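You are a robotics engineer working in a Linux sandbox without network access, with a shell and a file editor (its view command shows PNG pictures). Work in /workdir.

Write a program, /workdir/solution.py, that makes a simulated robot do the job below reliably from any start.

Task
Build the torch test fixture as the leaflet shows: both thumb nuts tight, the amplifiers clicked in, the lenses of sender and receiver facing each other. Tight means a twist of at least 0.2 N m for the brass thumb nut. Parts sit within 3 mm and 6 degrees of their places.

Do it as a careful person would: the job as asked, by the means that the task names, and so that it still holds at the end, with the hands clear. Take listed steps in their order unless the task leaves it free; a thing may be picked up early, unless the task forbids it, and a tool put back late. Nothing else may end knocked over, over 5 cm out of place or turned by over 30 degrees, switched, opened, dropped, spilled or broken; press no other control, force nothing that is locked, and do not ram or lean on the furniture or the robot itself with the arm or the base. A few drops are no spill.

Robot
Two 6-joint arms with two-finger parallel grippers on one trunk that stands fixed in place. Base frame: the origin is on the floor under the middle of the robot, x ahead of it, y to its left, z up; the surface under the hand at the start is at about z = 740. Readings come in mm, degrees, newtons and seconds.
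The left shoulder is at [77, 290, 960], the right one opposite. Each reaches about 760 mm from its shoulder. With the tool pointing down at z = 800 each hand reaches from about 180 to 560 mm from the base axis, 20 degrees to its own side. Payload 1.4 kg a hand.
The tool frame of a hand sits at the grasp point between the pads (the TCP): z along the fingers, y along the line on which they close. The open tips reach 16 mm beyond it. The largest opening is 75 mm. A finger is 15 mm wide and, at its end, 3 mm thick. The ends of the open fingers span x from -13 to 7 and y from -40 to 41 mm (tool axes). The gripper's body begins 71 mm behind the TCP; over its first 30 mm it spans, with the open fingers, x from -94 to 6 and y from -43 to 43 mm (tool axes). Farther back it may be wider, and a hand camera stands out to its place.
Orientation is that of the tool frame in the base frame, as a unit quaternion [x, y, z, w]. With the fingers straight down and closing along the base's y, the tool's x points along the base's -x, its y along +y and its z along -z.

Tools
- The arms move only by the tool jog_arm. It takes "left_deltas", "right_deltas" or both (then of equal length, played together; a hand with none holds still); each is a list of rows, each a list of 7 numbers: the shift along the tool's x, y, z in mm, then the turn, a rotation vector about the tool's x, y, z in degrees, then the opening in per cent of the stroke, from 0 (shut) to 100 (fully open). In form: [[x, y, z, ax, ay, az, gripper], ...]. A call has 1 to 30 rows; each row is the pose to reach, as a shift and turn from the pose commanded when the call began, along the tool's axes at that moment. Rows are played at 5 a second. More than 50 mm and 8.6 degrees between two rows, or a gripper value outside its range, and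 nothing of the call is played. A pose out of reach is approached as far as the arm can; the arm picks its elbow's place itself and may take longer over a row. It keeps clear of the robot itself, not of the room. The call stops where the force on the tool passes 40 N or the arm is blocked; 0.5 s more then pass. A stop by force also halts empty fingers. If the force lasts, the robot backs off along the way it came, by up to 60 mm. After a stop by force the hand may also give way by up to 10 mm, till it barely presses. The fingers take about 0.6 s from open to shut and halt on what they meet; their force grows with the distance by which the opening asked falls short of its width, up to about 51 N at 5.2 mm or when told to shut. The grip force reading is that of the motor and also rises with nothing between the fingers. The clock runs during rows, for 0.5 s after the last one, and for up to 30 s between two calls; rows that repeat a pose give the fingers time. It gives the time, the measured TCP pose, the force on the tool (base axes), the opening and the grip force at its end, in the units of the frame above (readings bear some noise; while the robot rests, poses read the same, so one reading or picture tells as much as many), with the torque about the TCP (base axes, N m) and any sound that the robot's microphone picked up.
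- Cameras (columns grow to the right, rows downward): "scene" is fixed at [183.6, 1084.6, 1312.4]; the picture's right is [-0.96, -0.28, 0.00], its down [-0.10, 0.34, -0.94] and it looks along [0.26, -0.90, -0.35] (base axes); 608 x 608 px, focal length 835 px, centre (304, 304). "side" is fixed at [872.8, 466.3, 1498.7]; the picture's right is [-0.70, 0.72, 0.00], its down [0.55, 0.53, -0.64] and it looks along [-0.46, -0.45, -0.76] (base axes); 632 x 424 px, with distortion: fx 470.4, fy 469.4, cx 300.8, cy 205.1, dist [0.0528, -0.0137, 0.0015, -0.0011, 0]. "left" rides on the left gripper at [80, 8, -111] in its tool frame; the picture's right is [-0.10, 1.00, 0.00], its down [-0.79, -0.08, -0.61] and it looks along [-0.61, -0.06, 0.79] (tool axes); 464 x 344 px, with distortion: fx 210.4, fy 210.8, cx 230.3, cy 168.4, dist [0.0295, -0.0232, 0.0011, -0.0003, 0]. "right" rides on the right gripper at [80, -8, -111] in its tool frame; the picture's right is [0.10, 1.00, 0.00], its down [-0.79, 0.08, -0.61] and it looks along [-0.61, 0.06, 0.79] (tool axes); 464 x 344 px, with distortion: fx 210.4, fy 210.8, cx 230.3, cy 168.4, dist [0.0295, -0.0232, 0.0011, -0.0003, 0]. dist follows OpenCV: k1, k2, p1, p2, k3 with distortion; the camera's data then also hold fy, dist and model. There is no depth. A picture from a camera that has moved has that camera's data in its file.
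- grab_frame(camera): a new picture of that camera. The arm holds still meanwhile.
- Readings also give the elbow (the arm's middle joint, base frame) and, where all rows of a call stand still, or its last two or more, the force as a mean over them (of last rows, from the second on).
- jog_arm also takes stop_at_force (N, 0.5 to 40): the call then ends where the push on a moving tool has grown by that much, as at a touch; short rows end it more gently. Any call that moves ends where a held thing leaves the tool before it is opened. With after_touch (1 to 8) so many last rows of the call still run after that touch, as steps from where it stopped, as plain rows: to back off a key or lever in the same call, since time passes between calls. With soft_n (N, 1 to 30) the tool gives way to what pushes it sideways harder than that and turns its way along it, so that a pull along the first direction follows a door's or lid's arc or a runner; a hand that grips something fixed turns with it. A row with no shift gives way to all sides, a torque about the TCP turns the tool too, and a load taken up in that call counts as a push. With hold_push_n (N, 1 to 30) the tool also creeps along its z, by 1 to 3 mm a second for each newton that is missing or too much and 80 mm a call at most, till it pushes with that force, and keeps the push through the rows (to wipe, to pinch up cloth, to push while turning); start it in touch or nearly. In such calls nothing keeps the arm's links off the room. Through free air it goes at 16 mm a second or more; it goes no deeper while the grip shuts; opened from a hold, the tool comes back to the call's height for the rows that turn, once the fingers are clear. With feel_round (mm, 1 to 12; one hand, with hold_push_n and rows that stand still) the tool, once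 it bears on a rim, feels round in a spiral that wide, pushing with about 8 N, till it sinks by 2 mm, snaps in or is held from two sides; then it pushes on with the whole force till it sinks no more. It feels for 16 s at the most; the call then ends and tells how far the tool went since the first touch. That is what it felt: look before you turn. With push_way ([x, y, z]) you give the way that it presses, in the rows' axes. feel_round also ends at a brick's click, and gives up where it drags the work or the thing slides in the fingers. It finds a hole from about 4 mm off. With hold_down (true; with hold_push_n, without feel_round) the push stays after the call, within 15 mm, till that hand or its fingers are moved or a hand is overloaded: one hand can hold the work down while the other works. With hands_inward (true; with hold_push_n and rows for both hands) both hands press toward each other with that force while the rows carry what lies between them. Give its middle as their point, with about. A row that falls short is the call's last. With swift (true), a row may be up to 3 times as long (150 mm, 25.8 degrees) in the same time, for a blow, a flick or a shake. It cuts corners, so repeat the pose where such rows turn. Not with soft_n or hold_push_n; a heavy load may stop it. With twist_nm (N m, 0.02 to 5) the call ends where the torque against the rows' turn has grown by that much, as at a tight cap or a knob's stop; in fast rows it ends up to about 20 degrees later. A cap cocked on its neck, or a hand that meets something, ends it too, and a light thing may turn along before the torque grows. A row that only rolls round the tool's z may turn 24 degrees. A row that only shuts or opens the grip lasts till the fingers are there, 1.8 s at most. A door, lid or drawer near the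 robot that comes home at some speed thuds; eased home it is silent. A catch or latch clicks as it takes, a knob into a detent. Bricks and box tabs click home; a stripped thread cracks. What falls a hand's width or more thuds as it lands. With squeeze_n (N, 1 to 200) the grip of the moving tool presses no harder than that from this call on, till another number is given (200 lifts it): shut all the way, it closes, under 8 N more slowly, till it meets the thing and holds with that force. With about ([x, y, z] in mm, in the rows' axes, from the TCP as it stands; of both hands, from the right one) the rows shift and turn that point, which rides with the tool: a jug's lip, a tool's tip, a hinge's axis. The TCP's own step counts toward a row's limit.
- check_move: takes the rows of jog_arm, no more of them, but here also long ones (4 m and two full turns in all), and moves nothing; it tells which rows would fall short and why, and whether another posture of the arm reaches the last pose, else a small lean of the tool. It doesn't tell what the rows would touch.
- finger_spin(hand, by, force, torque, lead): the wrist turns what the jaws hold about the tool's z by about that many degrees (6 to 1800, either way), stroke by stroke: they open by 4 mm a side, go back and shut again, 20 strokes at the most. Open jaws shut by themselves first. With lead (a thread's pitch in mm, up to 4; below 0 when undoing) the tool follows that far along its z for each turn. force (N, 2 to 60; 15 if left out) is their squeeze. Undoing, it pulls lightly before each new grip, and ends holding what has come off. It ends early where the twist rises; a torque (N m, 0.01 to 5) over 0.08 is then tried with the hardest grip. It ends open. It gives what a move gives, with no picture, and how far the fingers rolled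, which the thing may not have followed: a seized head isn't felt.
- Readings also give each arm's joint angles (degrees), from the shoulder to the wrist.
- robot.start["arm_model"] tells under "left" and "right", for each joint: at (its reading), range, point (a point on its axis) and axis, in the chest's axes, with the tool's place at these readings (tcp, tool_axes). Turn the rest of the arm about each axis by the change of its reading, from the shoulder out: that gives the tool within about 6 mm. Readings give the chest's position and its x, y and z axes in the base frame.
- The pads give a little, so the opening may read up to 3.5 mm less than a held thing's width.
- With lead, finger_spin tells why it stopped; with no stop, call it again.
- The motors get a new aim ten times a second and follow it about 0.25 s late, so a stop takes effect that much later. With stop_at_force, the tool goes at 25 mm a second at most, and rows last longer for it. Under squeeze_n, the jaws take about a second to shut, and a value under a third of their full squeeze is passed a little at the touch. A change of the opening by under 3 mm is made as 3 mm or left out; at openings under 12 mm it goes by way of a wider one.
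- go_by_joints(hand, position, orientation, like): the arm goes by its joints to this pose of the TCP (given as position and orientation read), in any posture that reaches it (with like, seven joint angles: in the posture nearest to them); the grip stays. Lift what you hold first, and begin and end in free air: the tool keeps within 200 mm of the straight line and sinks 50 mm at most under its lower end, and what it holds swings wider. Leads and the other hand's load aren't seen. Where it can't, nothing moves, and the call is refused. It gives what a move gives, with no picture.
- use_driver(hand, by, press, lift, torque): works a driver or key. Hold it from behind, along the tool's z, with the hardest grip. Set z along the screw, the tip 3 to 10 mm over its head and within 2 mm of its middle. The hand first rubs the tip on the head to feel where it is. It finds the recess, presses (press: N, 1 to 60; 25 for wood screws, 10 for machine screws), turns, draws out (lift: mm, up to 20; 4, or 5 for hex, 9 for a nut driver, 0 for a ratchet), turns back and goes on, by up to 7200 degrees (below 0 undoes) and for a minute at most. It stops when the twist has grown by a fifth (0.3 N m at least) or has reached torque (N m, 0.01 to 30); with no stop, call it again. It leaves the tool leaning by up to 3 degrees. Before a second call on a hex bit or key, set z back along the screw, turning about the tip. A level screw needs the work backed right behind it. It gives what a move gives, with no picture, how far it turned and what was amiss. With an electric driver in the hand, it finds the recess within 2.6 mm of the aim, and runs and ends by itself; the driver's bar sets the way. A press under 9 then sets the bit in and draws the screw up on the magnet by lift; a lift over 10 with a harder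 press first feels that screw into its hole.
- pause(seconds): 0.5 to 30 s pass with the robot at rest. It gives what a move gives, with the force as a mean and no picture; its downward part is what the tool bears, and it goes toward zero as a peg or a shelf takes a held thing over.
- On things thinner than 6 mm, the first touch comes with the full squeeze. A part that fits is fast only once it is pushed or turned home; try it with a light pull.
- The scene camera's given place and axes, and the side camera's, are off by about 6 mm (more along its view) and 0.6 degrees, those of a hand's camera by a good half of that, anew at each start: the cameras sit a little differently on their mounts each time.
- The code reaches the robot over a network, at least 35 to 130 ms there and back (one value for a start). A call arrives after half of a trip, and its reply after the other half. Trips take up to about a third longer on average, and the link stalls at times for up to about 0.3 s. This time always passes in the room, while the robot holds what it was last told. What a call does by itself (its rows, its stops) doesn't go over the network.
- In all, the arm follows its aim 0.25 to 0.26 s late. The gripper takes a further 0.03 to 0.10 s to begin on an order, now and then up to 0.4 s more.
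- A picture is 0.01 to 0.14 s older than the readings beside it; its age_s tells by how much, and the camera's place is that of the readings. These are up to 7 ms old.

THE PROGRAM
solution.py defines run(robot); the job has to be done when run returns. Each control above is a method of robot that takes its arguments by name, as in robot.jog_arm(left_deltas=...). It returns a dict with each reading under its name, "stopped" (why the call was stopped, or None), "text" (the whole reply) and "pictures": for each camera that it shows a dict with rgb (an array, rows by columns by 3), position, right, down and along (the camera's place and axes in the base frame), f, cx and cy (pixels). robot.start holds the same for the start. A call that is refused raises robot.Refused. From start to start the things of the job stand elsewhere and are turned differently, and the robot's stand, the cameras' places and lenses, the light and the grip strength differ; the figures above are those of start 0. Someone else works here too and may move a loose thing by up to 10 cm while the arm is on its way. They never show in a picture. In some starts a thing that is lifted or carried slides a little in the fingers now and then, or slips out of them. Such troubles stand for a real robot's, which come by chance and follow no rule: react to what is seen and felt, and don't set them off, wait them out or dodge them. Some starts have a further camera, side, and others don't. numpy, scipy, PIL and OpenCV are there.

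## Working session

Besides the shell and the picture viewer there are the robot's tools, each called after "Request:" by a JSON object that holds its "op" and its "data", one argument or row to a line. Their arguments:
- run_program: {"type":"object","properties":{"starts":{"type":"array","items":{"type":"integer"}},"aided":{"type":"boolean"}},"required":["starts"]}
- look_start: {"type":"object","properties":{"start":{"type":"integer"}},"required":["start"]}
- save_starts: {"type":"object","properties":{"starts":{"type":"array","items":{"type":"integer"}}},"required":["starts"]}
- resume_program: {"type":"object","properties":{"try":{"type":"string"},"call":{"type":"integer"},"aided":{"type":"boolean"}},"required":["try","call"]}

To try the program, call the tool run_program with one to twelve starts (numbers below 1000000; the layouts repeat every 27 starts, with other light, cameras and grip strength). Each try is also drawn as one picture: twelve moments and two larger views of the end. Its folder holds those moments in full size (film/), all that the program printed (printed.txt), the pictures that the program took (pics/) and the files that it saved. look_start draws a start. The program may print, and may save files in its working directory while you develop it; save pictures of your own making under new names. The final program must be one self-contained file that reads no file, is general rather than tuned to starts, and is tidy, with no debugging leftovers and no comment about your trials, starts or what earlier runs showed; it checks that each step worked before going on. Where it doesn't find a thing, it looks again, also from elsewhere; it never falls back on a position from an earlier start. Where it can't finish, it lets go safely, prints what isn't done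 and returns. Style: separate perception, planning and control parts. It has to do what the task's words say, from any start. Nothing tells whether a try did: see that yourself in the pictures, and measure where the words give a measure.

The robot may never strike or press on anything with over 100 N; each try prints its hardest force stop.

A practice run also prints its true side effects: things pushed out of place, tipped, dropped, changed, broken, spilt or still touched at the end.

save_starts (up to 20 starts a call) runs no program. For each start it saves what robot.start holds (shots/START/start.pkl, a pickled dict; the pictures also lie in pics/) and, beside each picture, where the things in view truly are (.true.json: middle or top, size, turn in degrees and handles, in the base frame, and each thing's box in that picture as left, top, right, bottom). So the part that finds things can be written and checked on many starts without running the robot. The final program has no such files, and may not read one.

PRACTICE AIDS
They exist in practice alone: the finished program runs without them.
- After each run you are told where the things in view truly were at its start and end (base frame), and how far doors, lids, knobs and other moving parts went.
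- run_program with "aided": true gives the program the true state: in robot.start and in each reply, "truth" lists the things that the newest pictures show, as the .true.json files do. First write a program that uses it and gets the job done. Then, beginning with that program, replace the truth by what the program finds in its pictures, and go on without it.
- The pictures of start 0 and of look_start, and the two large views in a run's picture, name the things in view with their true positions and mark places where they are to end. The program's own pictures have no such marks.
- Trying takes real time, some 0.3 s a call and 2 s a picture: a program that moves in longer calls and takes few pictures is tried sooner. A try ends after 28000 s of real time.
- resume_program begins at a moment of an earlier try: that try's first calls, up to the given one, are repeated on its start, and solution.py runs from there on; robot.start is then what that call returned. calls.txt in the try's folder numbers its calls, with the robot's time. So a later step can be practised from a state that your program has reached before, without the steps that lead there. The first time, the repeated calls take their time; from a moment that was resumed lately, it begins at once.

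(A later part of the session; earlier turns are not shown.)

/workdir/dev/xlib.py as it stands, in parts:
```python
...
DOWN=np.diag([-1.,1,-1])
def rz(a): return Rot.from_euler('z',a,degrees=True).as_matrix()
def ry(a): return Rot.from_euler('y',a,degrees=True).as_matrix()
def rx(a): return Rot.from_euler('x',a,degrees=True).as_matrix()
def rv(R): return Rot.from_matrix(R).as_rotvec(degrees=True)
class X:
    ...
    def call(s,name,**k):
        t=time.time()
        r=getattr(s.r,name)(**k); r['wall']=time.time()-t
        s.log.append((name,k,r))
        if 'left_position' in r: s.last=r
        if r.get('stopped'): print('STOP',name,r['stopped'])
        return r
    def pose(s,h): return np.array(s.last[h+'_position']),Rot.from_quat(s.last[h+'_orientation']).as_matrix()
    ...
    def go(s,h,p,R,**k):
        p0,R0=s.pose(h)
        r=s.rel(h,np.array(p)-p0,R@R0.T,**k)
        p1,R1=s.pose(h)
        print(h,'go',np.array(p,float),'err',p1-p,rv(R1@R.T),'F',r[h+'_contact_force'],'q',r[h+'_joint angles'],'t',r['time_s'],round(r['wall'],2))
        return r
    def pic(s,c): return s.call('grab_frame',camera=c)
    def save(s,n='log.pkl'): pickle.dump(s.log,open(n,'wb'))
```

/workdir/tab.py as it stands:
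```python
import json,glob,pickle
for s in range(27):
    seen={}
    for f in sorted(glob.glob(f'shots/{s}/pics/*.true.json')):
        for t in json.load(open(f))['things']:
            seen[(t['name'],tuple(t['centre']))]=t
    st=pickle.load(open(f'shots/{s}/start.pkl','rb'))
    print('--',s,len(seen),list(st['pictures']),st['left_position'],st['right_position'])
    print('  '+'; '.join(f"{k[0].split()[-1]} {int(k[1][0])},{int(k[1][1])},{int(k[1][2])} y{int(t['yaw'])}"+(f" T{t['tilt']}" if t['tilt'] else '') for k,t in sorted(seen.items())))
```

View /workdir/v/a.png

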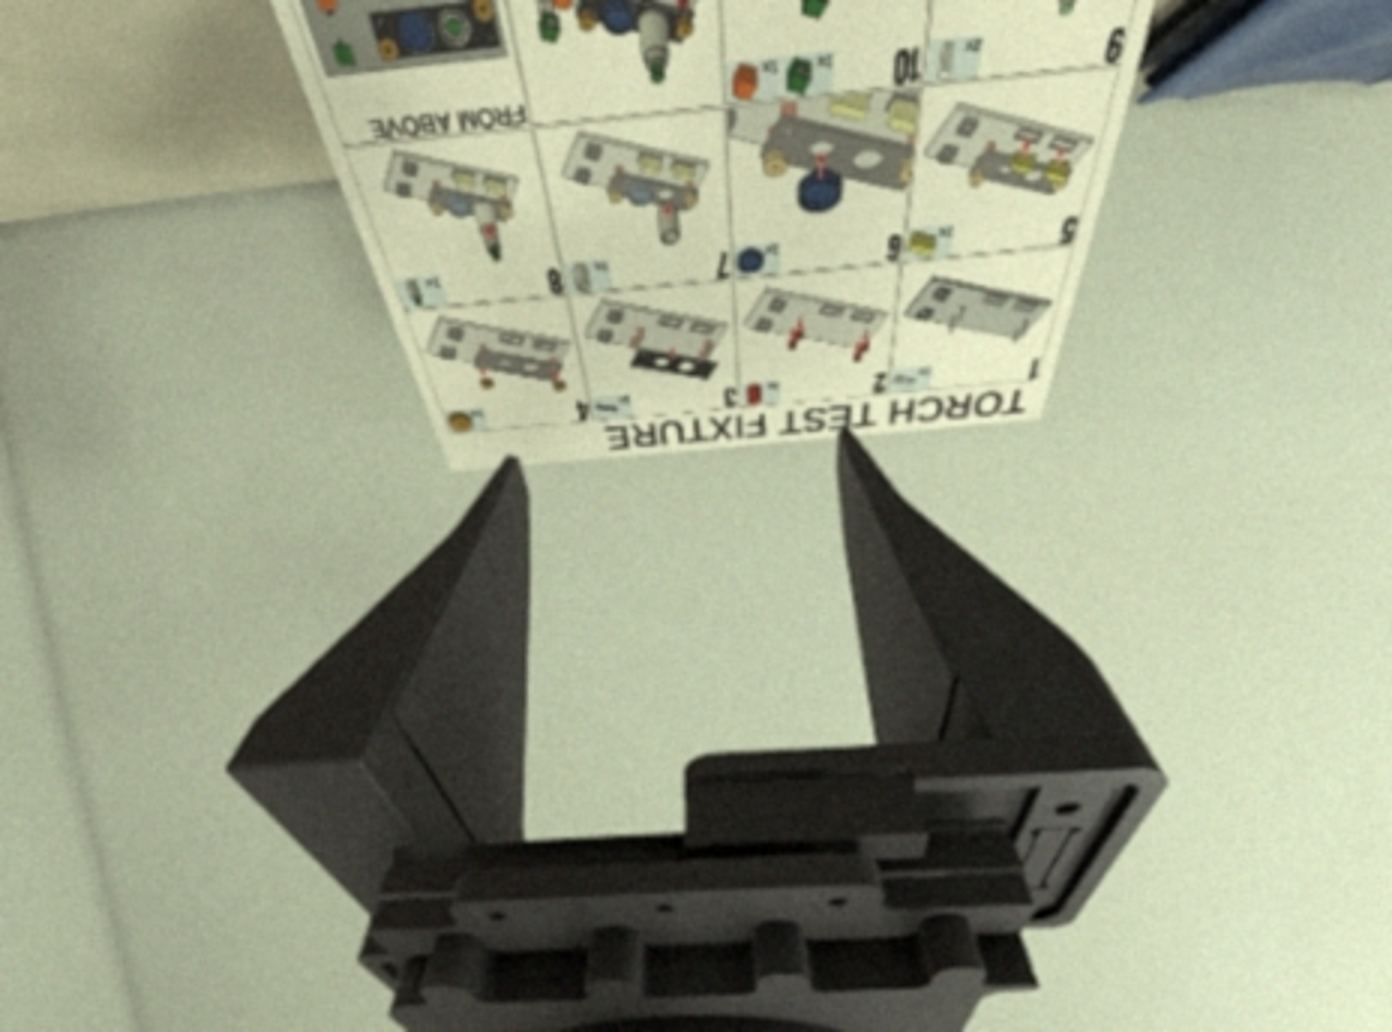

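View /workdir/runs/004_start6/film.png

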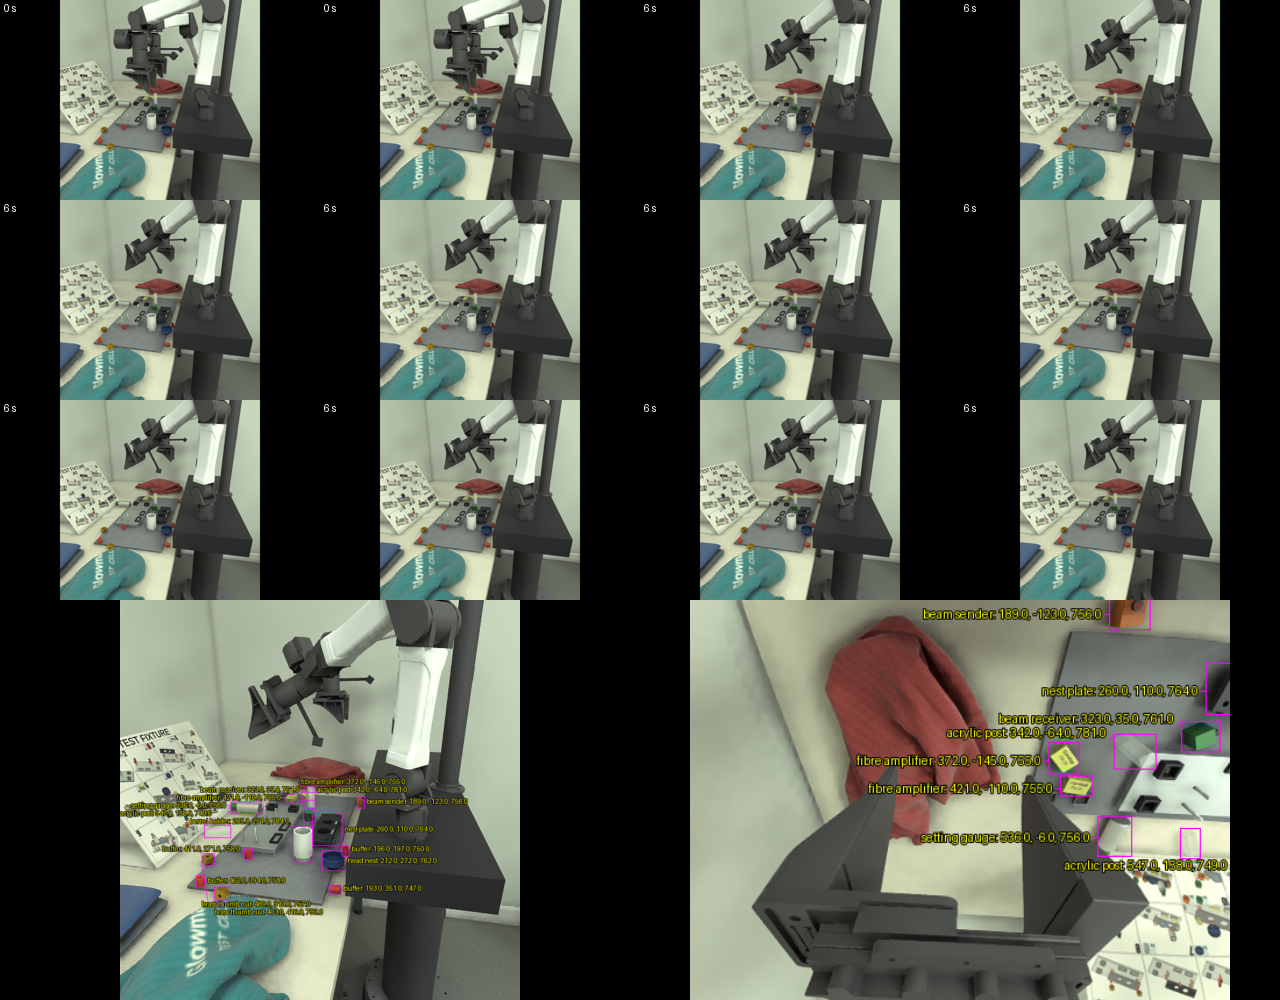

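```bash
cd /workdir; cat > dev/geo.py <<'E'
import numpy as np, cv2, pickle, json
np.set_printoptions(precision=1,suppress=True,linewidth=200)
def Rcam(p): return np.stack([p['right'],p['down'],p['along']],1).astype(float)
def Kd(p): return np.array([[p['f'],0,p['cx']],[0,p.get('fy',p['f']),p['cy']],[0,0,1.]]),np.array(p.get('dist',np.zeros(5)),float)
def ray(p,uv):
    K,d=Kd(p); n=cv2.undistortPoints(np.array(uv,float).reshape(-1,1,2),K,d).reshape(-1,2)
    return np.c_[n,np.ones(len(n))]@Rcam(p).T
def hit(p,uv,z):
    r=ray(p,uv); o=np.array(p['position']); return o+r*((z-o[2])/r[:,2])[:,None]
def proj(p,X):
    K,d=Kd(p); c=(np.array(X,float).reshape(-1,3)-p['position'])@Rcam(p)
    return cv2.projectPoints(c,np.zeros(3),np.zeros(3),K,d)[0].reshape(-1,2)
def start(s): return pickle.load(open(f'/workdir/shots/{s}/start.pkl','rb'))
E
python3 -c "
import sys; sys.path.insert(0,'dev')
from geo import *
p=start(4)['pictures']['scene']
b=hit(p,[(120,387),(237,319)],740);print(b)
for uv,y in (((12,217),b[0,1]),((160,179),b[1,1])):
    r=ray(p,uv)[0]; print(p['position']+r*(y-p['position'][1])/r[1])
print(hit(p,[(89,451),(292,499),(392,320),(258,302)],748))
p=start(0)['pictures']['side']
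print(hit(p,[(632-822/2.5,424-170/2.5),(632-568/2.5,424-417/2.5),(632-1290/2.5,424-622/2.5)],748))
print(hit(p,[(632-950/2.5,424-352/2.5),(632-843/2.5,424-440/2.5),(632-1058/2.5,424-617/2.5),(632-1166/2.5,424-550/2.5)],760))
for s in range(8):
  for c in ('left','right','scene','side'):
    p=start(s)['pictures'][c]; print(s,c,p['rgb'].shape,p['f'],p['cx'],p['cy'],p.get('dist'),p['position'])
"
```

```text
[[614.8 238.3 740. ]
 [563.9 -82.3 740. ]]
[ 773.3  238.3 1001.6]
[ 718.3  -82.3 1016.2]
[[ 539.2  405.3  748. ]
 [ 260.9  404.6  748. ]
 [ 259.4 -163.3  748. ]
 [ 554.6 -168.5  748. ]]
[[ 648.1  252.4  748. ]
 [ 374.2  256.1  748. ]
 [ 640.5 -325.5  748. ]]
[[ 619.8   96.6  760. ]
 [ 511.6   97.4  760. ]
 [ 509.1 -166.5  760. ]
 [ 618.3 -169.5  760. ]]
0 left (344, 464, 3) 210.4 230.3 168.4 [ 0. -0.  0. -0.  0.] [ 228.6  138.1 1076. ]
0 right (344, 464, 3) 210.4 230.3 168.4 [ 0. -0.  0. -0.  0.] [ 288.8 -234.6 1076.5]
0 scene (608, 608, 3) 835.2 304.0 304.0 None [ 183.6 1084.6 1312.4]
0 side (424, 632, 3) 470.4 300.8 205.1 [ 0.1 -0.   0.  -0.   0. ] [ 872.8  466.3 1498.7]
1 left (344, 464, 3) 210.4 230.3 168.4 [ 0. -0.  0. -0.  0.] [ 198.7  449.4 1076.5]
1 right (344, 464, 3) 210.4 230.3 168.4 [ 0. -0.  0. -0.  0.] [ 223.8 -143.5 1077. ]
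1 scene (608, 608, 3) 835.2 304.0 304.0 None [ 696.5  891.5 1273.4]
1 side (424, 632, 3) 552.1 300.8 205.1 [ 0.1 -0.   0.  -0.   0. ] [ 266.1   28.8 1885.8]
2 left (344, 464, 3) 210.4 230.3 168.4 [ 0. -0.  0. -0.  0.] [ 184.9   79.5 1075.3]
2 right (344, 464, 3) 210.4 230.3 168.4 [ 0. -0.  0. -0.  0.] [ 229.  -253.7 1126.7]
2 scene (608, 608, 3) 527.9 304.0 304.0 None [ 118.   736.6 1099.2]
2 side (424, 632, 3) 536.8 300.8 205.1 [ 0.1 -0.   0.  -0.   0. ] [ 684.4 -636.1 1517.4]
3 left (344, 464, 3) 210.4 230.3 168.4 [ 0. -0.  0. -0.  0.] [ 242.7   97.8 1076.2]
3 right (344, 464, 3) 210.4 230.3 168.4 [ 0. -0.  0. -0.  0.] [ 205.1 -180.3 1137.3]
3 scene (608, 608, 3) 630.5 304.0 304.0 None [ 275.8  757.9 1256.6]
3 side (424, 632, 3) 543.6 300.8 205.1 [ 0.1 -0.   0.  -0.   0. ] [ 868.9  -74.9 1630.7]
4 left (344, 464, 3) 210.4 230.3 168.4 [ 0. -0.  0. -0.  0.] [ 216.6  269.5 1117.3]
4 right (344, 464, 3) 210.4 230.3 168.4 [ 0. -0.  0. -0.  0.] [ 187.7  -56.6 1077.5]
4 scene (608, 608, 3) 574.4 304.0 304.0 None [  71.2  901.6 1185.9]
4 side (424, 632, 3) 448.1 300.8 205.1 [ 0.1 -0.   0.  -0.   0. ] [ 649.   702.9 1462.1]
5 left (344, 464, 3) 210.4 230.3 168.4 [ 0. -0.  0. -0.  0.] [ 248.5  228.9 1076.2]
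5 right (344, 464, 3) 210.4 230.3 168.4 [ 0. -0.  0. -0.  0.] [ 184.5  -68.5 1125. ]
5 scene (608, 608, 3) 835.2 304.0 304.0 None [ 682.5 1125.6 1197. ]
5 side (424, 632, 3) 466.2 300.8 205.1 [ 0.1 -0.   0.  -0.   0. ] [ 102.   114.8 1773.4]
6 left (344, 464, 3) 210.4 230.3 168.4 [ 0. -0.  0. -0.  0.] [ 191.5  294.8 1076.4]
6 right (344, 464, 3) 210.4 230.3 168.4 [ 0. -0.  0. -0.  0.] [ 188.6   20.3 1076.9]
6 scene (608, 608, 3) 531.2 304.0 304.0 None [  93.   925.9 1153.4]
6 side (424, 632, 3) 450.5 300.8 205.1 [ 0.1 -0.   0.  -0.   0. ] [ 691.9  610.2 1485.1]
7 left (344, 464, 3) 210.4 230.3 168.4 [ 0. -0.  0. -0.  0.] [ 182.4   77.2 1079.5]
7 right (344, 464, 3) 210.4 230.3 168.4 [ 0. -0.  0. -0.  0.] [ 240.3 -240.  1138.8]
7 scene (608, 608, 3) 535.9 304.0 304.0 None [  28.2  667.6 1048.5]
7 side (424, 632, 3) 474.2 300.8 205.1 [ 0.1 -0.   0.  -0.   0. ] [ 618.8  426.3 1552. ]
```

```bash
cd /workdir; cat > dev/e1.py <<'E'
def run(robot):
    x=X(robot)
    x.go('right',[270,-330,1000],DOWN)
    b=np.array([540,78,740.]); u=np.array([0.505,-0.08,0.86]); n=np.array([-0.85,0.135,0.51]); w=np.cross(u,n); w*=np.sign(w[1])
    x.go('left',[430,180,1000],rz(-9)@ry(-55)@DOWN)
    for a in (290,215,150):
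      for c in ((90,-70) if a!=215 else (-70,90)):
        x.go('left',b+u*a+w*c+n*48,rz(-9)@ry(-55)@DOWN)
        x.pic('left')
    x.pic('scene')
    x.save()
E
cat dev/xlib.py dev/e1.py > solution.py
```

```text
(no output)
```

Request:
{"op": "run_program", "data": {
  "starts": [6]
}}

```text
start 6: the program ran to its end; ended at 15 s after 15 calls; force stops 0; side effects: none; picture: runs/005_start6/film.png
truly, at the start (base frame, mm): buffer middle [193.0, 351.0, 747.0], turned 90.0 degrees; buffer middle [196.0, 197.0, 750.0], turned -128.0 degrees; buffer middle [411.0, 271.0, 758.0], turned 139.0 degrees; buffer middle [462.0, 394.0, 758.0], turned 115.0 degrees; nest plate middle [260.0, 110.0, 764.0], turned -90.0 degrees; barrel holder middle [285.0, 251.0, 784.0], turned 145.0 degrees; head nest middle [212.0, 272.0, 762.0], turned 109.0 degrees; setting gauge middle [536.0, -6.0, 756.0], turned 90.0 degrees; acrylic post middle [342.0, -64.0, 781.0], turned -143.0 degrees; beam sender middle [189.0, -123.0, 756.0], turned -80.0 degrees; acrylic post middle [547.0, 158.0, 749.0], turned 126.0 degrees; beam receiver middle [323.0, 35.0, 761.0], turned 34.0 degrees; brass thumb nut middle [489.0, 313.0, 757.0], turned 18.0 degrees; brass thumb nut middle [403.0, 416.0, 753.0], turned -4.0 degrees; fibre amplifier middle [421.0, -110.0, 755.0], turned -97.0 degrees; fibre amplifier middle [372.0, -145.0, 755.0], turned -135.0 degrees
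truly, at the end (base frame, mm): buffer middle [193.0, 351.0, 747.0], turned 90.0 degrees; buffer middle [196.0, 197.0, 750.0], turned -128.0 degrees; buffer middle [411.0, 271.0, 758.0], turned 139.0 degrees; buffer middle [462.0, 394.0, 758.0], turned 115.0 degrees; nest plate middle [260.0, 110.0, 764.0], turned -90.0 degrees; barrel holder middle [285.0, 251.0, 784.0], turned 145.0 degrees; head nest middle [212.0, 272.0, 762.0], turned 109.0 degrees; setting gauge middle [536.0, -6.0, 756.0], turned 90.0 degrees; acrylic post middle [342.0, -64.0, 781.0], turned -143.0 degrees; beam sender middle [189.0, -123.0, 756.0], turned -80.0 degrees; acrylic post middle [547.0, 158.0, 749.0], turned 126.0 degrees; beam receiver middle [323.0, 35.0, 761.0], turned 34.0 degrees; brass thumb nut middle [489.0, 313.0, 757.0], turned 18.0 degrees; brass thumb nut middle [403.0, 416.0, 753.0], turned -4.0 degrees; fibre amplifier middle [421.0, -110.0, 755.0], turned -97.0 degrees; fibre amplifier middle [372.0, -145.0, 755.0], turned -135.0 degrees
right go [ 270. -330. 1000.] err [ 2.4  2.1 -4.4] [-0.6  0.2 -1.9] F [0.2, 0.5, -1.2] q [-6.1, -2.8, 0.0, 103.8, 79.2, 90.6, -4.2] t 2.8 1.17
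left go [ 430.  180. 1000.] err [-4.6  0.2 -3. ] [ 0.1  2.8 -0.5] F [3.6, 0.7, 2.7] q [21.2, -10.0, 0.0, 123.0, 15.3, 99.1, 7.5] t 5.0 0.95
left go [ 659.8  150.2 1013.9] err [ 8.3 -2.  29.2] [-1.4 -5.3  1.1] F [-9.0, 1.4, -3.2] q [15.4, 40.3, 0.0, 54.6, 24.8, 96.2, 4.2] t 7.0 0.86
left go [ 634.7   -7.9 1013.9] err [-3.   2.8 -0.7] [-0.2 -0.2 -2.2] F [-5.7, 3.3, -1.1] q [31.4, 61.0, 0.0, 19.3, 46.1, 106.3, 12.0] t 8.7 0.74
left go [596.8  -1.9 949.4] err [-12.5   9.3 -36.2] [4.  6.2 0.3] F [10.7, -7.1, 0.1] q [33.6, 47.0, 0.0, 63.9, 24.1, 110.1, 15.0] t 9.9 0.54
left go [621.9 156.2 949.4] err [-1.3  2.1  4.1] [-1.9 -1.5  3. ] F [10.0, -1.8, 1.2] q [15.7, 31.6, 0.0, 86.6, 5.4, 97.2, 6.8] t 11.6 0.76
left go [589.1 161.4 893.5] err [-2.5  1.9 -5. ] [-0.2  1.2 -0.4] F [5.7, -1.6, -1.0] q [15.7, 30.8, 0.0, 101.6, -6.1, 94.8, 4.0] t 12.7 0.45
left go [564.    3.3 893.5] err [-0.7 -5.  23.6] [-1.  -4.5 -3.1] F [-7.7, 5.4, -0.2] q [35.6, 36.4, 0.0, 89.0, -2.9, 109.9, 12.6] t 14.4 0.8
```

```bash
cd /workdir; python3 -c "
from PIL import Image
import glob
fs=sorted(glob.glob('runs/005*/pics/*left.png'))[1:];print(fs)
for k in range(2):
  W=Image.new('RGB',(1600,1650))
  for i,f in enumerate(fs[k::2] if 0 else [fs[j] for j in ((0,3,4),(1,2,5))[k]]):
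    W.paste(Image.open(f).crop((32,0,432,138)).rotate(180).resize((1600,550),Image.LANCZOS),(0,550*i))
  W.save(f'v/{k}.png')"
```

```text
['runs/005_start6/pics/005_left.png', 'runs/005_start6/pics/007_left.png', 'runs/005_start6/pics/009_left.png', 'runs/005_start6/pics/011_left.png', 'runs/005_start6/pics/014_left.png', 'runs/005_start6/pics/016_left.png']
```

View /workdir/v/0.png

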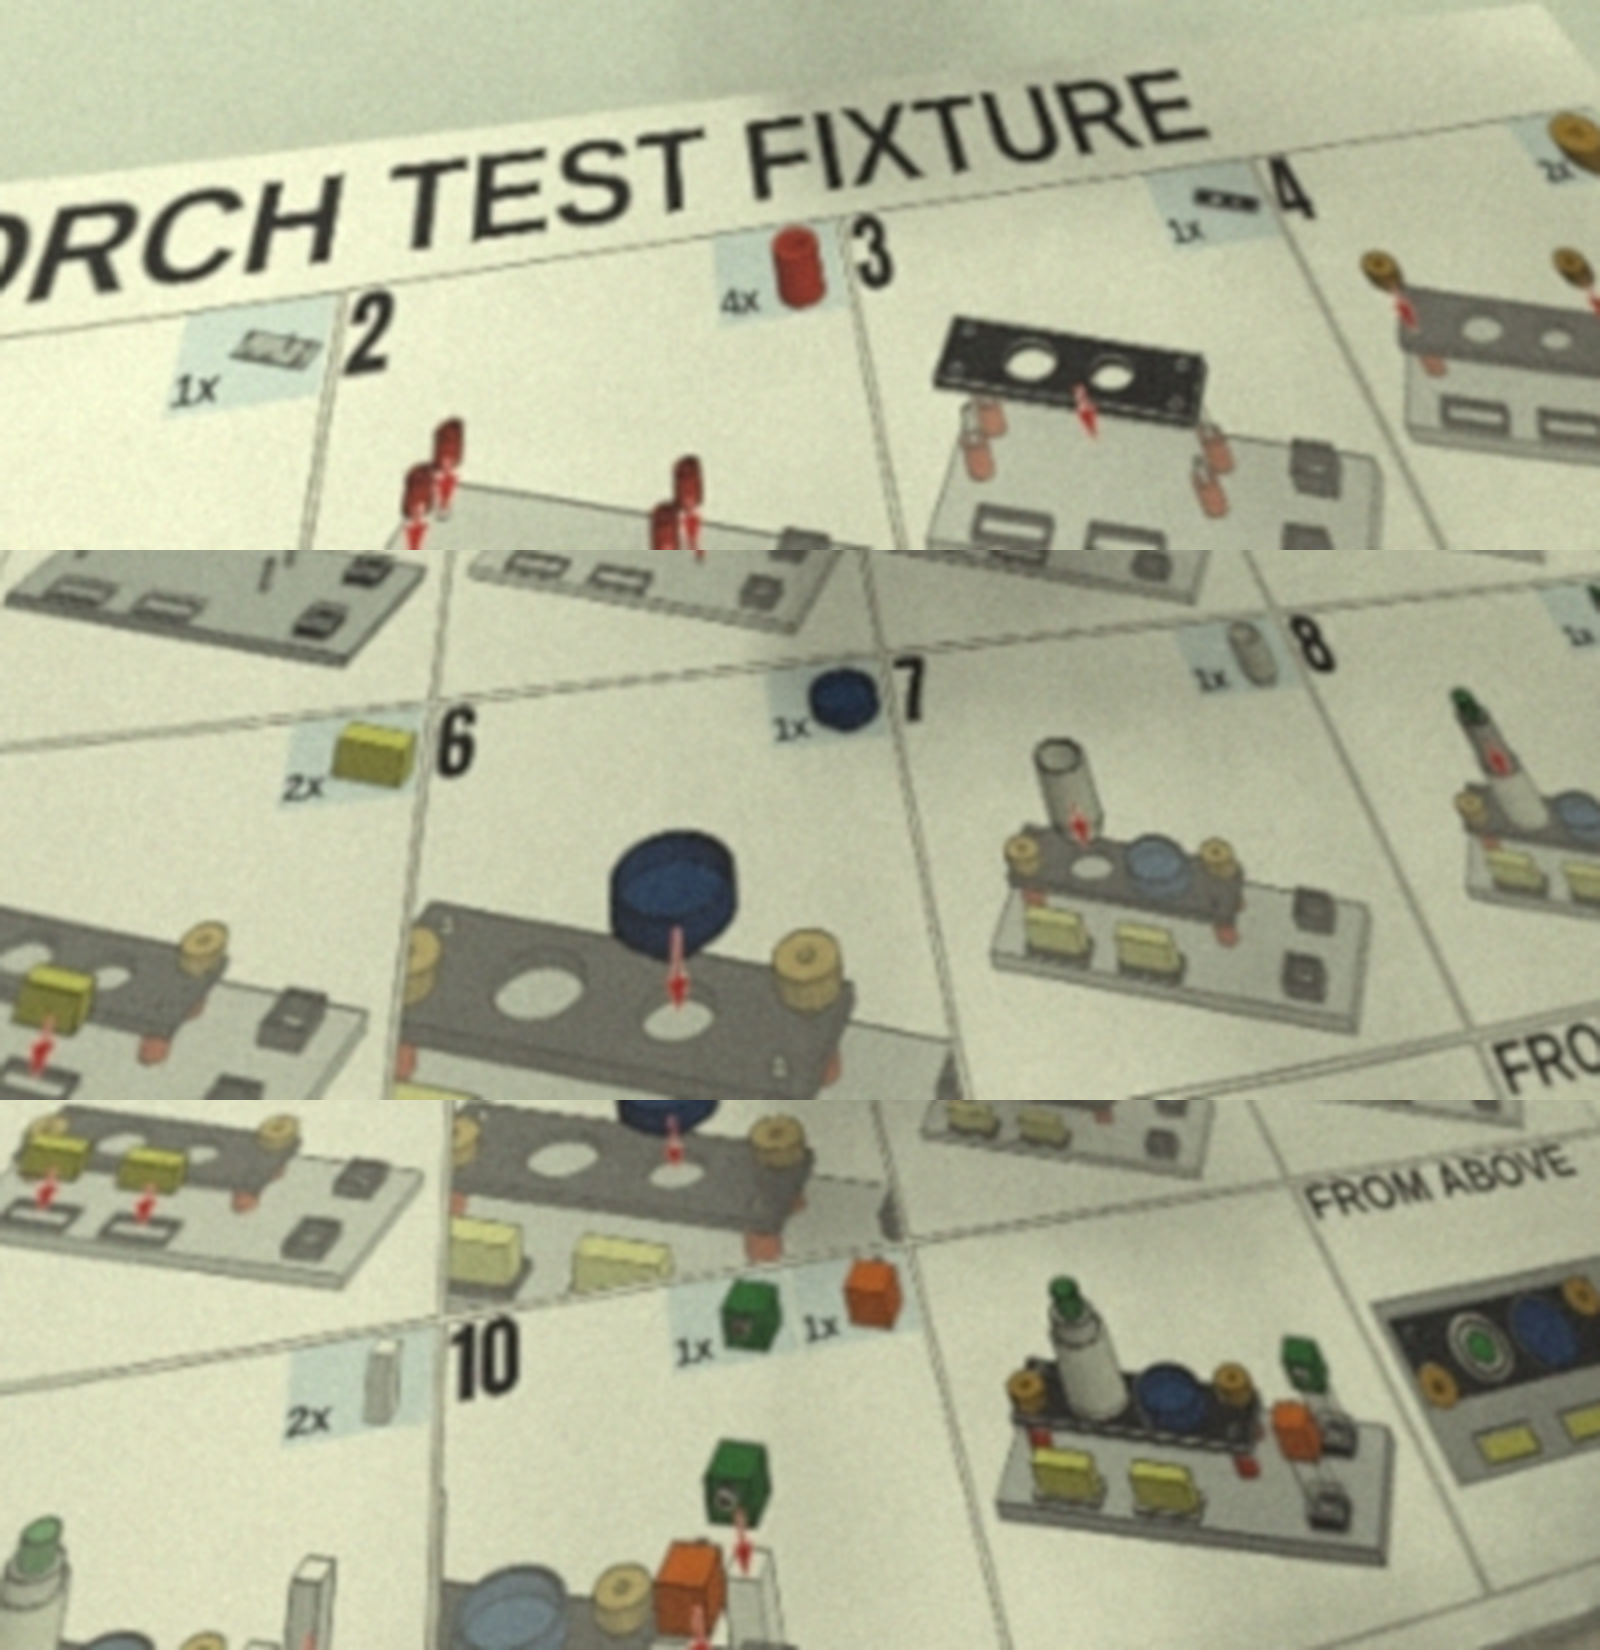

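View /workdir/v/1.png

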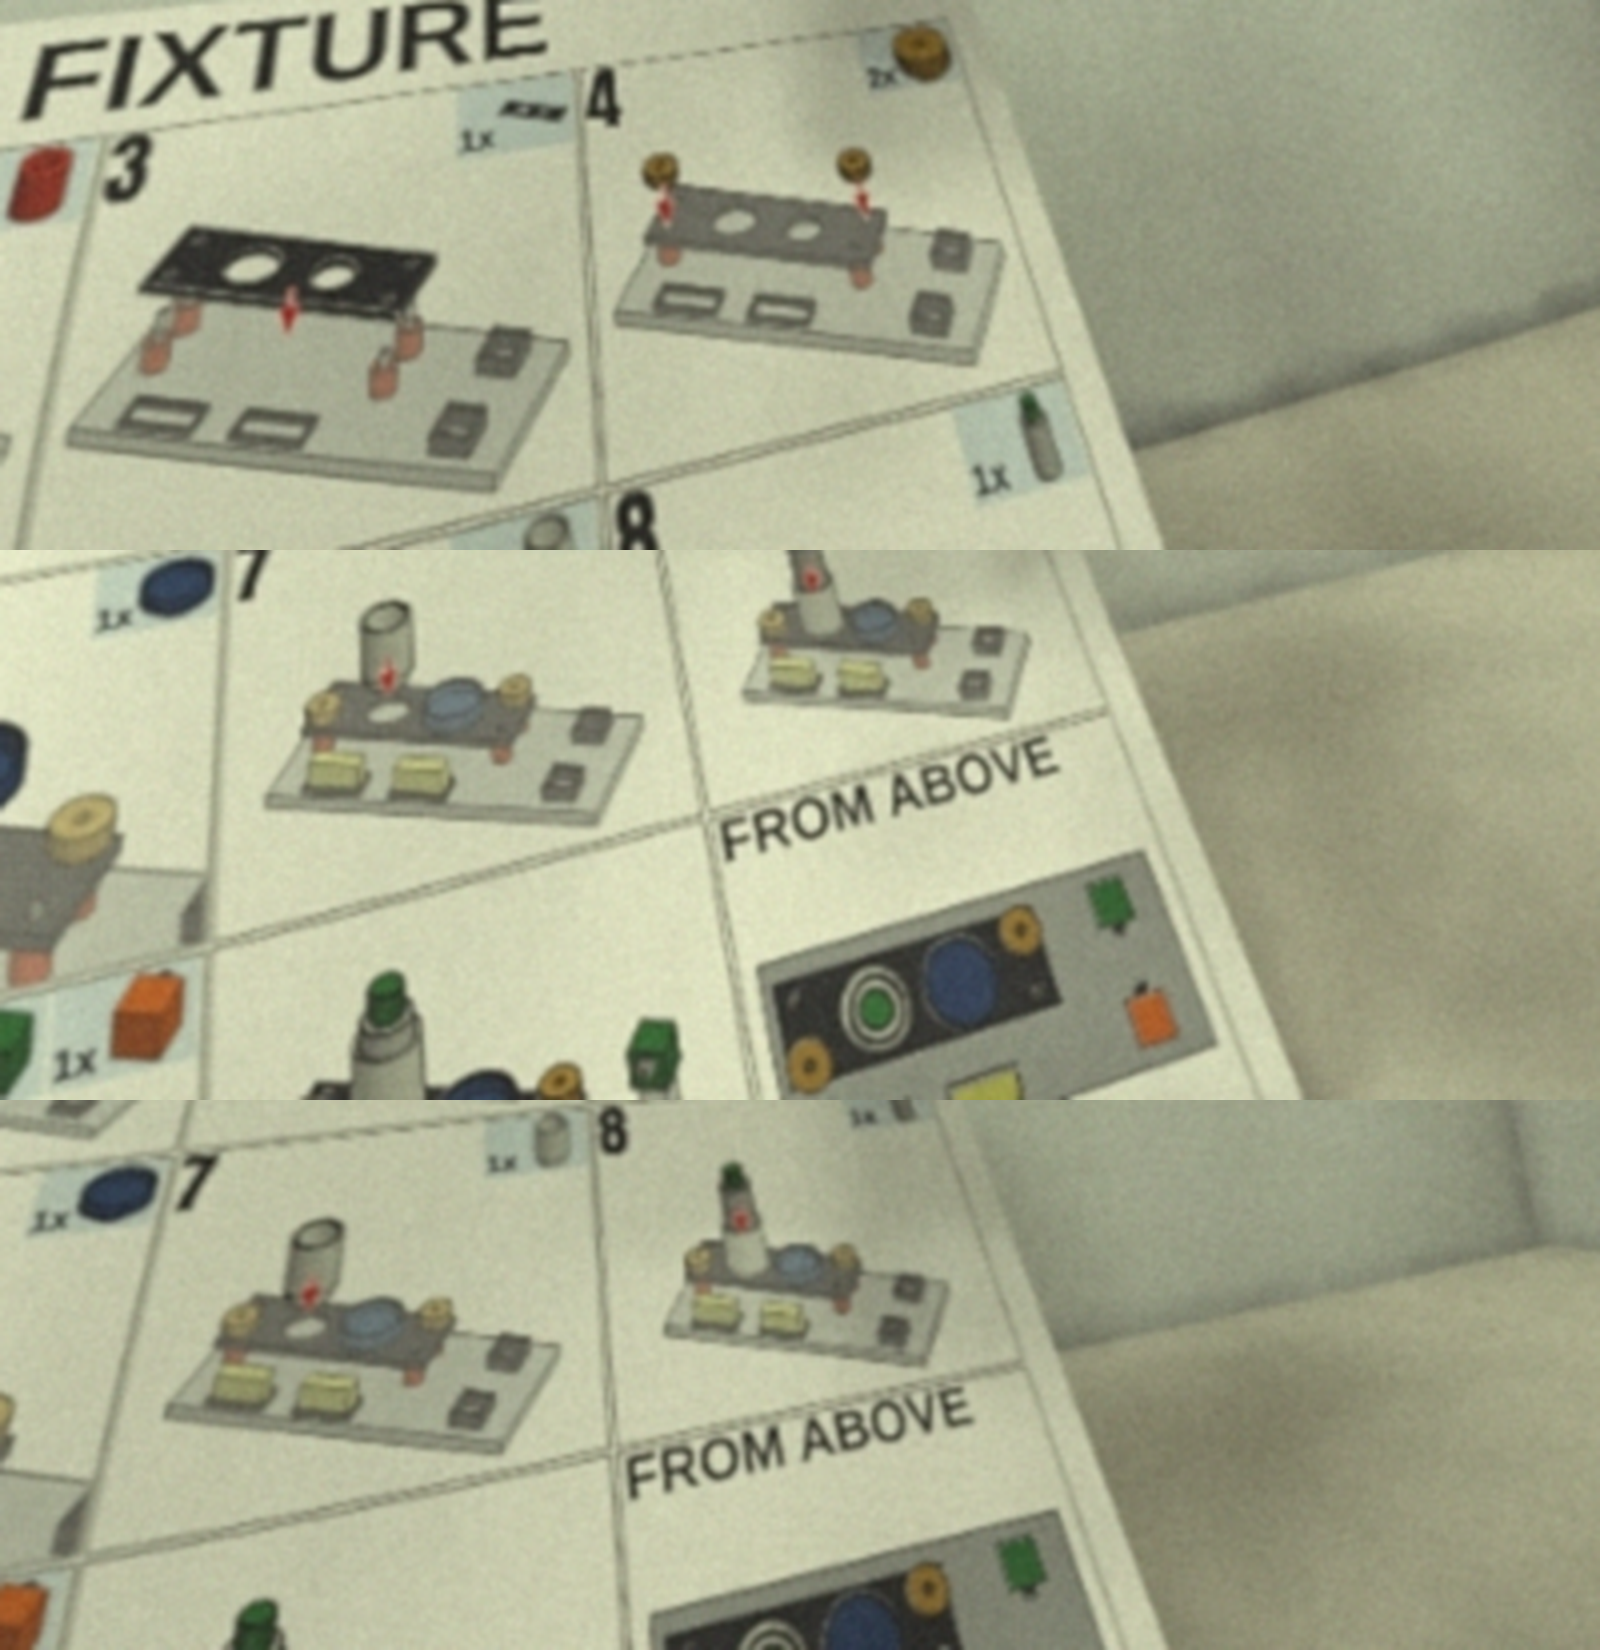

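```bash
cd /workdir
python3 -c "
import sys; sys.path.insert(0,'dev')
from geo import *
np.set_printoptions(precision=2)
for s in (0,1,2,5,9,30-27):
  st=start(s)
  for h in ('left','right'):
    m=st['arm_model'][h]; P=np.array(m['point']);A=np.array(m['axis']);T=np.array(m['tool_axes']);t=np.array(m['tcp'])
    n=A[1]; r=np.cross(n,[0,0,1]); 
    W=P[6]+A[6]*((P[5]-P[6])@A[6])
    q=m['at']
    e=P[3]-P[1]; f=P[4]-P[3]; l=W-P[4]
    ang=lambda v: np.degrees(np.arctan2(v@r,v[2]))
    print(s,h,P[0],round((P[1]-P[0])@r,2),'L',np.array([np.linalg.norm(v) for v in (e,f,l)]),'offn',round((W-P[0])@n,2),'tcp',T@(t-W),T.T@(t-W),'ang',np.array([np.degrees(np.arctan2(r[1],r[0])),ang(e)-q[1],ang(f)-q[1]-q[3],ang(l)-q[1]-q[3]-q[4]]),q[0], np.array(st[h+'_position'])-st['chest position']-t)
"
```

```text
0 left [ 60.  300.  -40.9] 20.03 L [263.95 252.3   74.04] offn -0.02 tcp [ 43.97  -0.01 166.24] [ 43.04  -0.01 166.49] ang [-30.33  -0.   -13.78   0.05] 30.33 [ 0.   0.1 -0.1]
0 right [  60.  -300.   -40.9] 20.03 L [263.97 252.23  74.01] offn 0.0 tcp [ 44.06  -0.05 166.37] [ 43.88  -0.05 166.41] ang [ 11.78   0.01 -13.78   0.01] 11.77 [0.2 0.1 0.2]
1 left [ 60.  300.  -40.9] 20.0 L [263.95 252.28  74.  ] offn -0.04 tcp [ 43.98   0.04 166.27] [ 50.86   0.07 164.29] ang [  28.39   -0.01  -13.77 -360.02] -28.39 [-0.1 -0.1  0.3]
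1 right [  60.  -300.   -40.9] 19.98 L [264.   252.2   73.97] offn -0.02 tcp [ 44.    -0.01 166.28] [ 46.52   0.03 165.59] ang [  29.84    0.01  -13.76 -359.99] 29.84 [ 0.1 -0.1  0. ]
2 left [ 60.  300.  -40.9] 20.03 L [264.03 252.27  73.98] offn 0.01 tcp [ 43.96  -0.04 166.34] [ 40.24  -0.02 167.28] ang [-42.78  -0.02 -13.75   0.03] 42.78 [ 0.1 -0.2 -0. ]
2 right [  60.  -300.   -40.9] 20.04 L [264.01 252.28  74.05] offn -0.04 tcp [ 43.96   0.02 166.3 ] [ 43.52   0.02 166.42] ang [ 10.47  -0.02 -13.77   0.01] 10.47 [0. 0. 0.]
5 left [ 60.  300.  -40.9] 20.03 L [263.96 252.24  73.97] offn -0.03 tcp [ 43.95  -0.02 166.36] [ 42.56  -0.01 166.72] ang [-14.45  -0.01 -13.76  -0.  ] 14.45 [-0.3  0.3  0.2]
5 right [  60.  -300.   -40.9] 19.94 L [264.05 252.27  74.05] offn 0.02 tcp [ 44.    -0.09 166.32] [ 46.01  -0.06 165.78] ang [ 44.1    0.01 -13.77  -0.01] 44.1 [-0.2  0.2  0.1]
9 left [ 60.  300.  -40.9] 19.99 L [263.98 252.25  74.  ] offn -0.02 tcp [ 44.05   0.07 166.3 ] [ 41.67   0.09 166.91] ang [-12.51   0.01 -13.77  -0.  ] 12.51 [-0.1  0.   0.1]
9 right [  60.  -300.   -40.9] 19.99 L [264.04 252.26  74.01] offn -0.05 tcp [ 44.02   0.08 166.35] [ 50.81   0.03 164.4 ] ang [ -18.04    0.    -13.76 -359.99] -18.04 [-0.1  0.  -0.1]
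3 left [ 60.  300.  -40.9] 19.97 L [264.03 252.21  74.03] offn -0.03 tcp [ 43.94  -0.04 166.32] [ 40.53  -0.02 167.19] ang [-34.67  -0.   -13.76  -0.  ] 34.67 [ 0.2 -0.1  0. ]
3 right [  60.  -300.   -40.9] 20.04 L [264.   252.23  74.05] offn 0.04 tcp [ 43.97  -0.02 166.31] [ 45.8   -0.   165.82] ang [ 25.42  -0.01 -13.76  -0.01] 25.42 [ 0.2  0.  -0.1]
```

```bash
cd /workdir; cat >> dev/xlib.py <<'E'
SG={'left':-1,'right':1}
def fk(h,a):
    R=rz(a[0]); p=np.array([60,-300*SG[h],960.])+R@[20,0,0]
    p=p+R@ry(a[1])@[0,0,264]+R@ry(a[1]+a[2]-13.76)@[0,0,252.24]
    R=R@ry(a[1]+a[2]+a[3]); p=p+R@[0,0,74]
    R=R@rx(a[4])@rz(a[5]); return p+R@[44,0,166.3],R
def ik(h,p,R):
    W=np.array(p)-R@[44,0,166.3]-[60,-300*SG[h],960.]
    a0=np.degrees(np.arctan2(W[1],W[0])); M=rz(-a0)@R
    th=np.degrees(np.arctan2(M[0,2],M[2,2]))%360; a4=np.degrees(np.arcsin(-M[1,2])); a5=np.degrees(np.arctan2(M[1,0],M[1,1]))
    r=np.hypot(W[0],W[1])-20-74*np.sin(np.radians(th)); z=W[2]-74*np.cos(np.radians(th))
    c=(r*r+z*z-264**2-252.24**2)/(2*264*252.24); e=np.arccos(np.clip(c,-1,1))
    a1=np.degrees(np.arctan2(r,z)-np.arctan2(252.24*np.sin(e),264+252.24*np.cos(e))); a2=np.degrees(e)+13.76
    return np.array([a0,a1,a2,th-a1-a2,a4,a5])
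def qa(h,r):
    q=r[h+'_joint angles']; s=SG[h]; return np.array([s*q[0],q[1],q[3],q[4],s*(q[5]-90),s*q[6]])
class C(X):
    def __init__(s,robot):
        X.__init__(s,robot); s.cmd={h:fk(h,qa(h,robot.start)) for h in SG}
    def to(s,h,p,R,g=None,step=35,ang=7,hold=0,quiet=False,**k):
        p0,R0=s.cmd[h]; p=np.array(p,float)
        if g is not None: s.g[h]=g
        d=R0.T@(p-p0); w=rv(R0.T@R)
        n=int(max(1,np.ceil(np.linalg.norm(d)/step),np.ceil(np.linalg.norm(w)/ang)))
        rows=[[*map(float,d*i/n),*map(float,w*i/n),s.g[h]] for i in range(1,n+1)]
        rows+=[rows[-1]]*hold
        r=s.call('jog_arm',**{h+'_deltas':rows},**k); s.cmd[h]=(p,R); r['cmd']=(h,p,R)
        p1,R1=s.pose(h)
        r['dq']=qa(h,r)-ik(h,p,R)
        for k in r:
            if 'reach' in k: print(k,r[k])
        if not quiet: print(h,p,'err',p1-p,'dq',r['dq'],'F',r[h+'_contact_force'],'t',r['time_s'])
        return r
E
cat > dev/e1.py <<'E'
def run(robot):
    x=C(robot)
    pl=[t for t in robot.start['truth'] if t['name']=='nest plate'][0]['centre']; o=np.array([pl[0],pl[1],0])
    print(time.time())
    x.to('right',[300,-380,1000],DOWN)
    for h,sg in (('left',1),('right',-1)):
        for d,yaw,tilt in (((120,120,900),0,0),((170,60,870),0,0),((170,-40,870),0,0),((60,0,870),0,0),((130,40,870),-60,0),((130,0,870),60,0),((160,0,880),0,30),((100,0,880),0,-20),((130,40,880),-60,30),((200,0,960),0,0),((30,160,880),0,0),((200,200,880),0,0)):
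            p=o+[d[0],d[1]*sg,d[2]]
            if h=='right': p[1]-=50
            R=rz(yaw*sg)@ry(-tilt)@DOWN
            q=ik(h,p,R)
            if q[2]<20 or abs(q[3])>86 or abs(q[5])>115: print('skip',q); continue
            x.to(h,p,R,hold=1,quiet=True); x.pic(h)
        x.to(h,[300,380*sg,1000],DOWN,quiet=True)
    print(time.time())
    x.save()
E
cat dev/xlib.py dev/e1.py > solution.py
```

```text
(no output)
```

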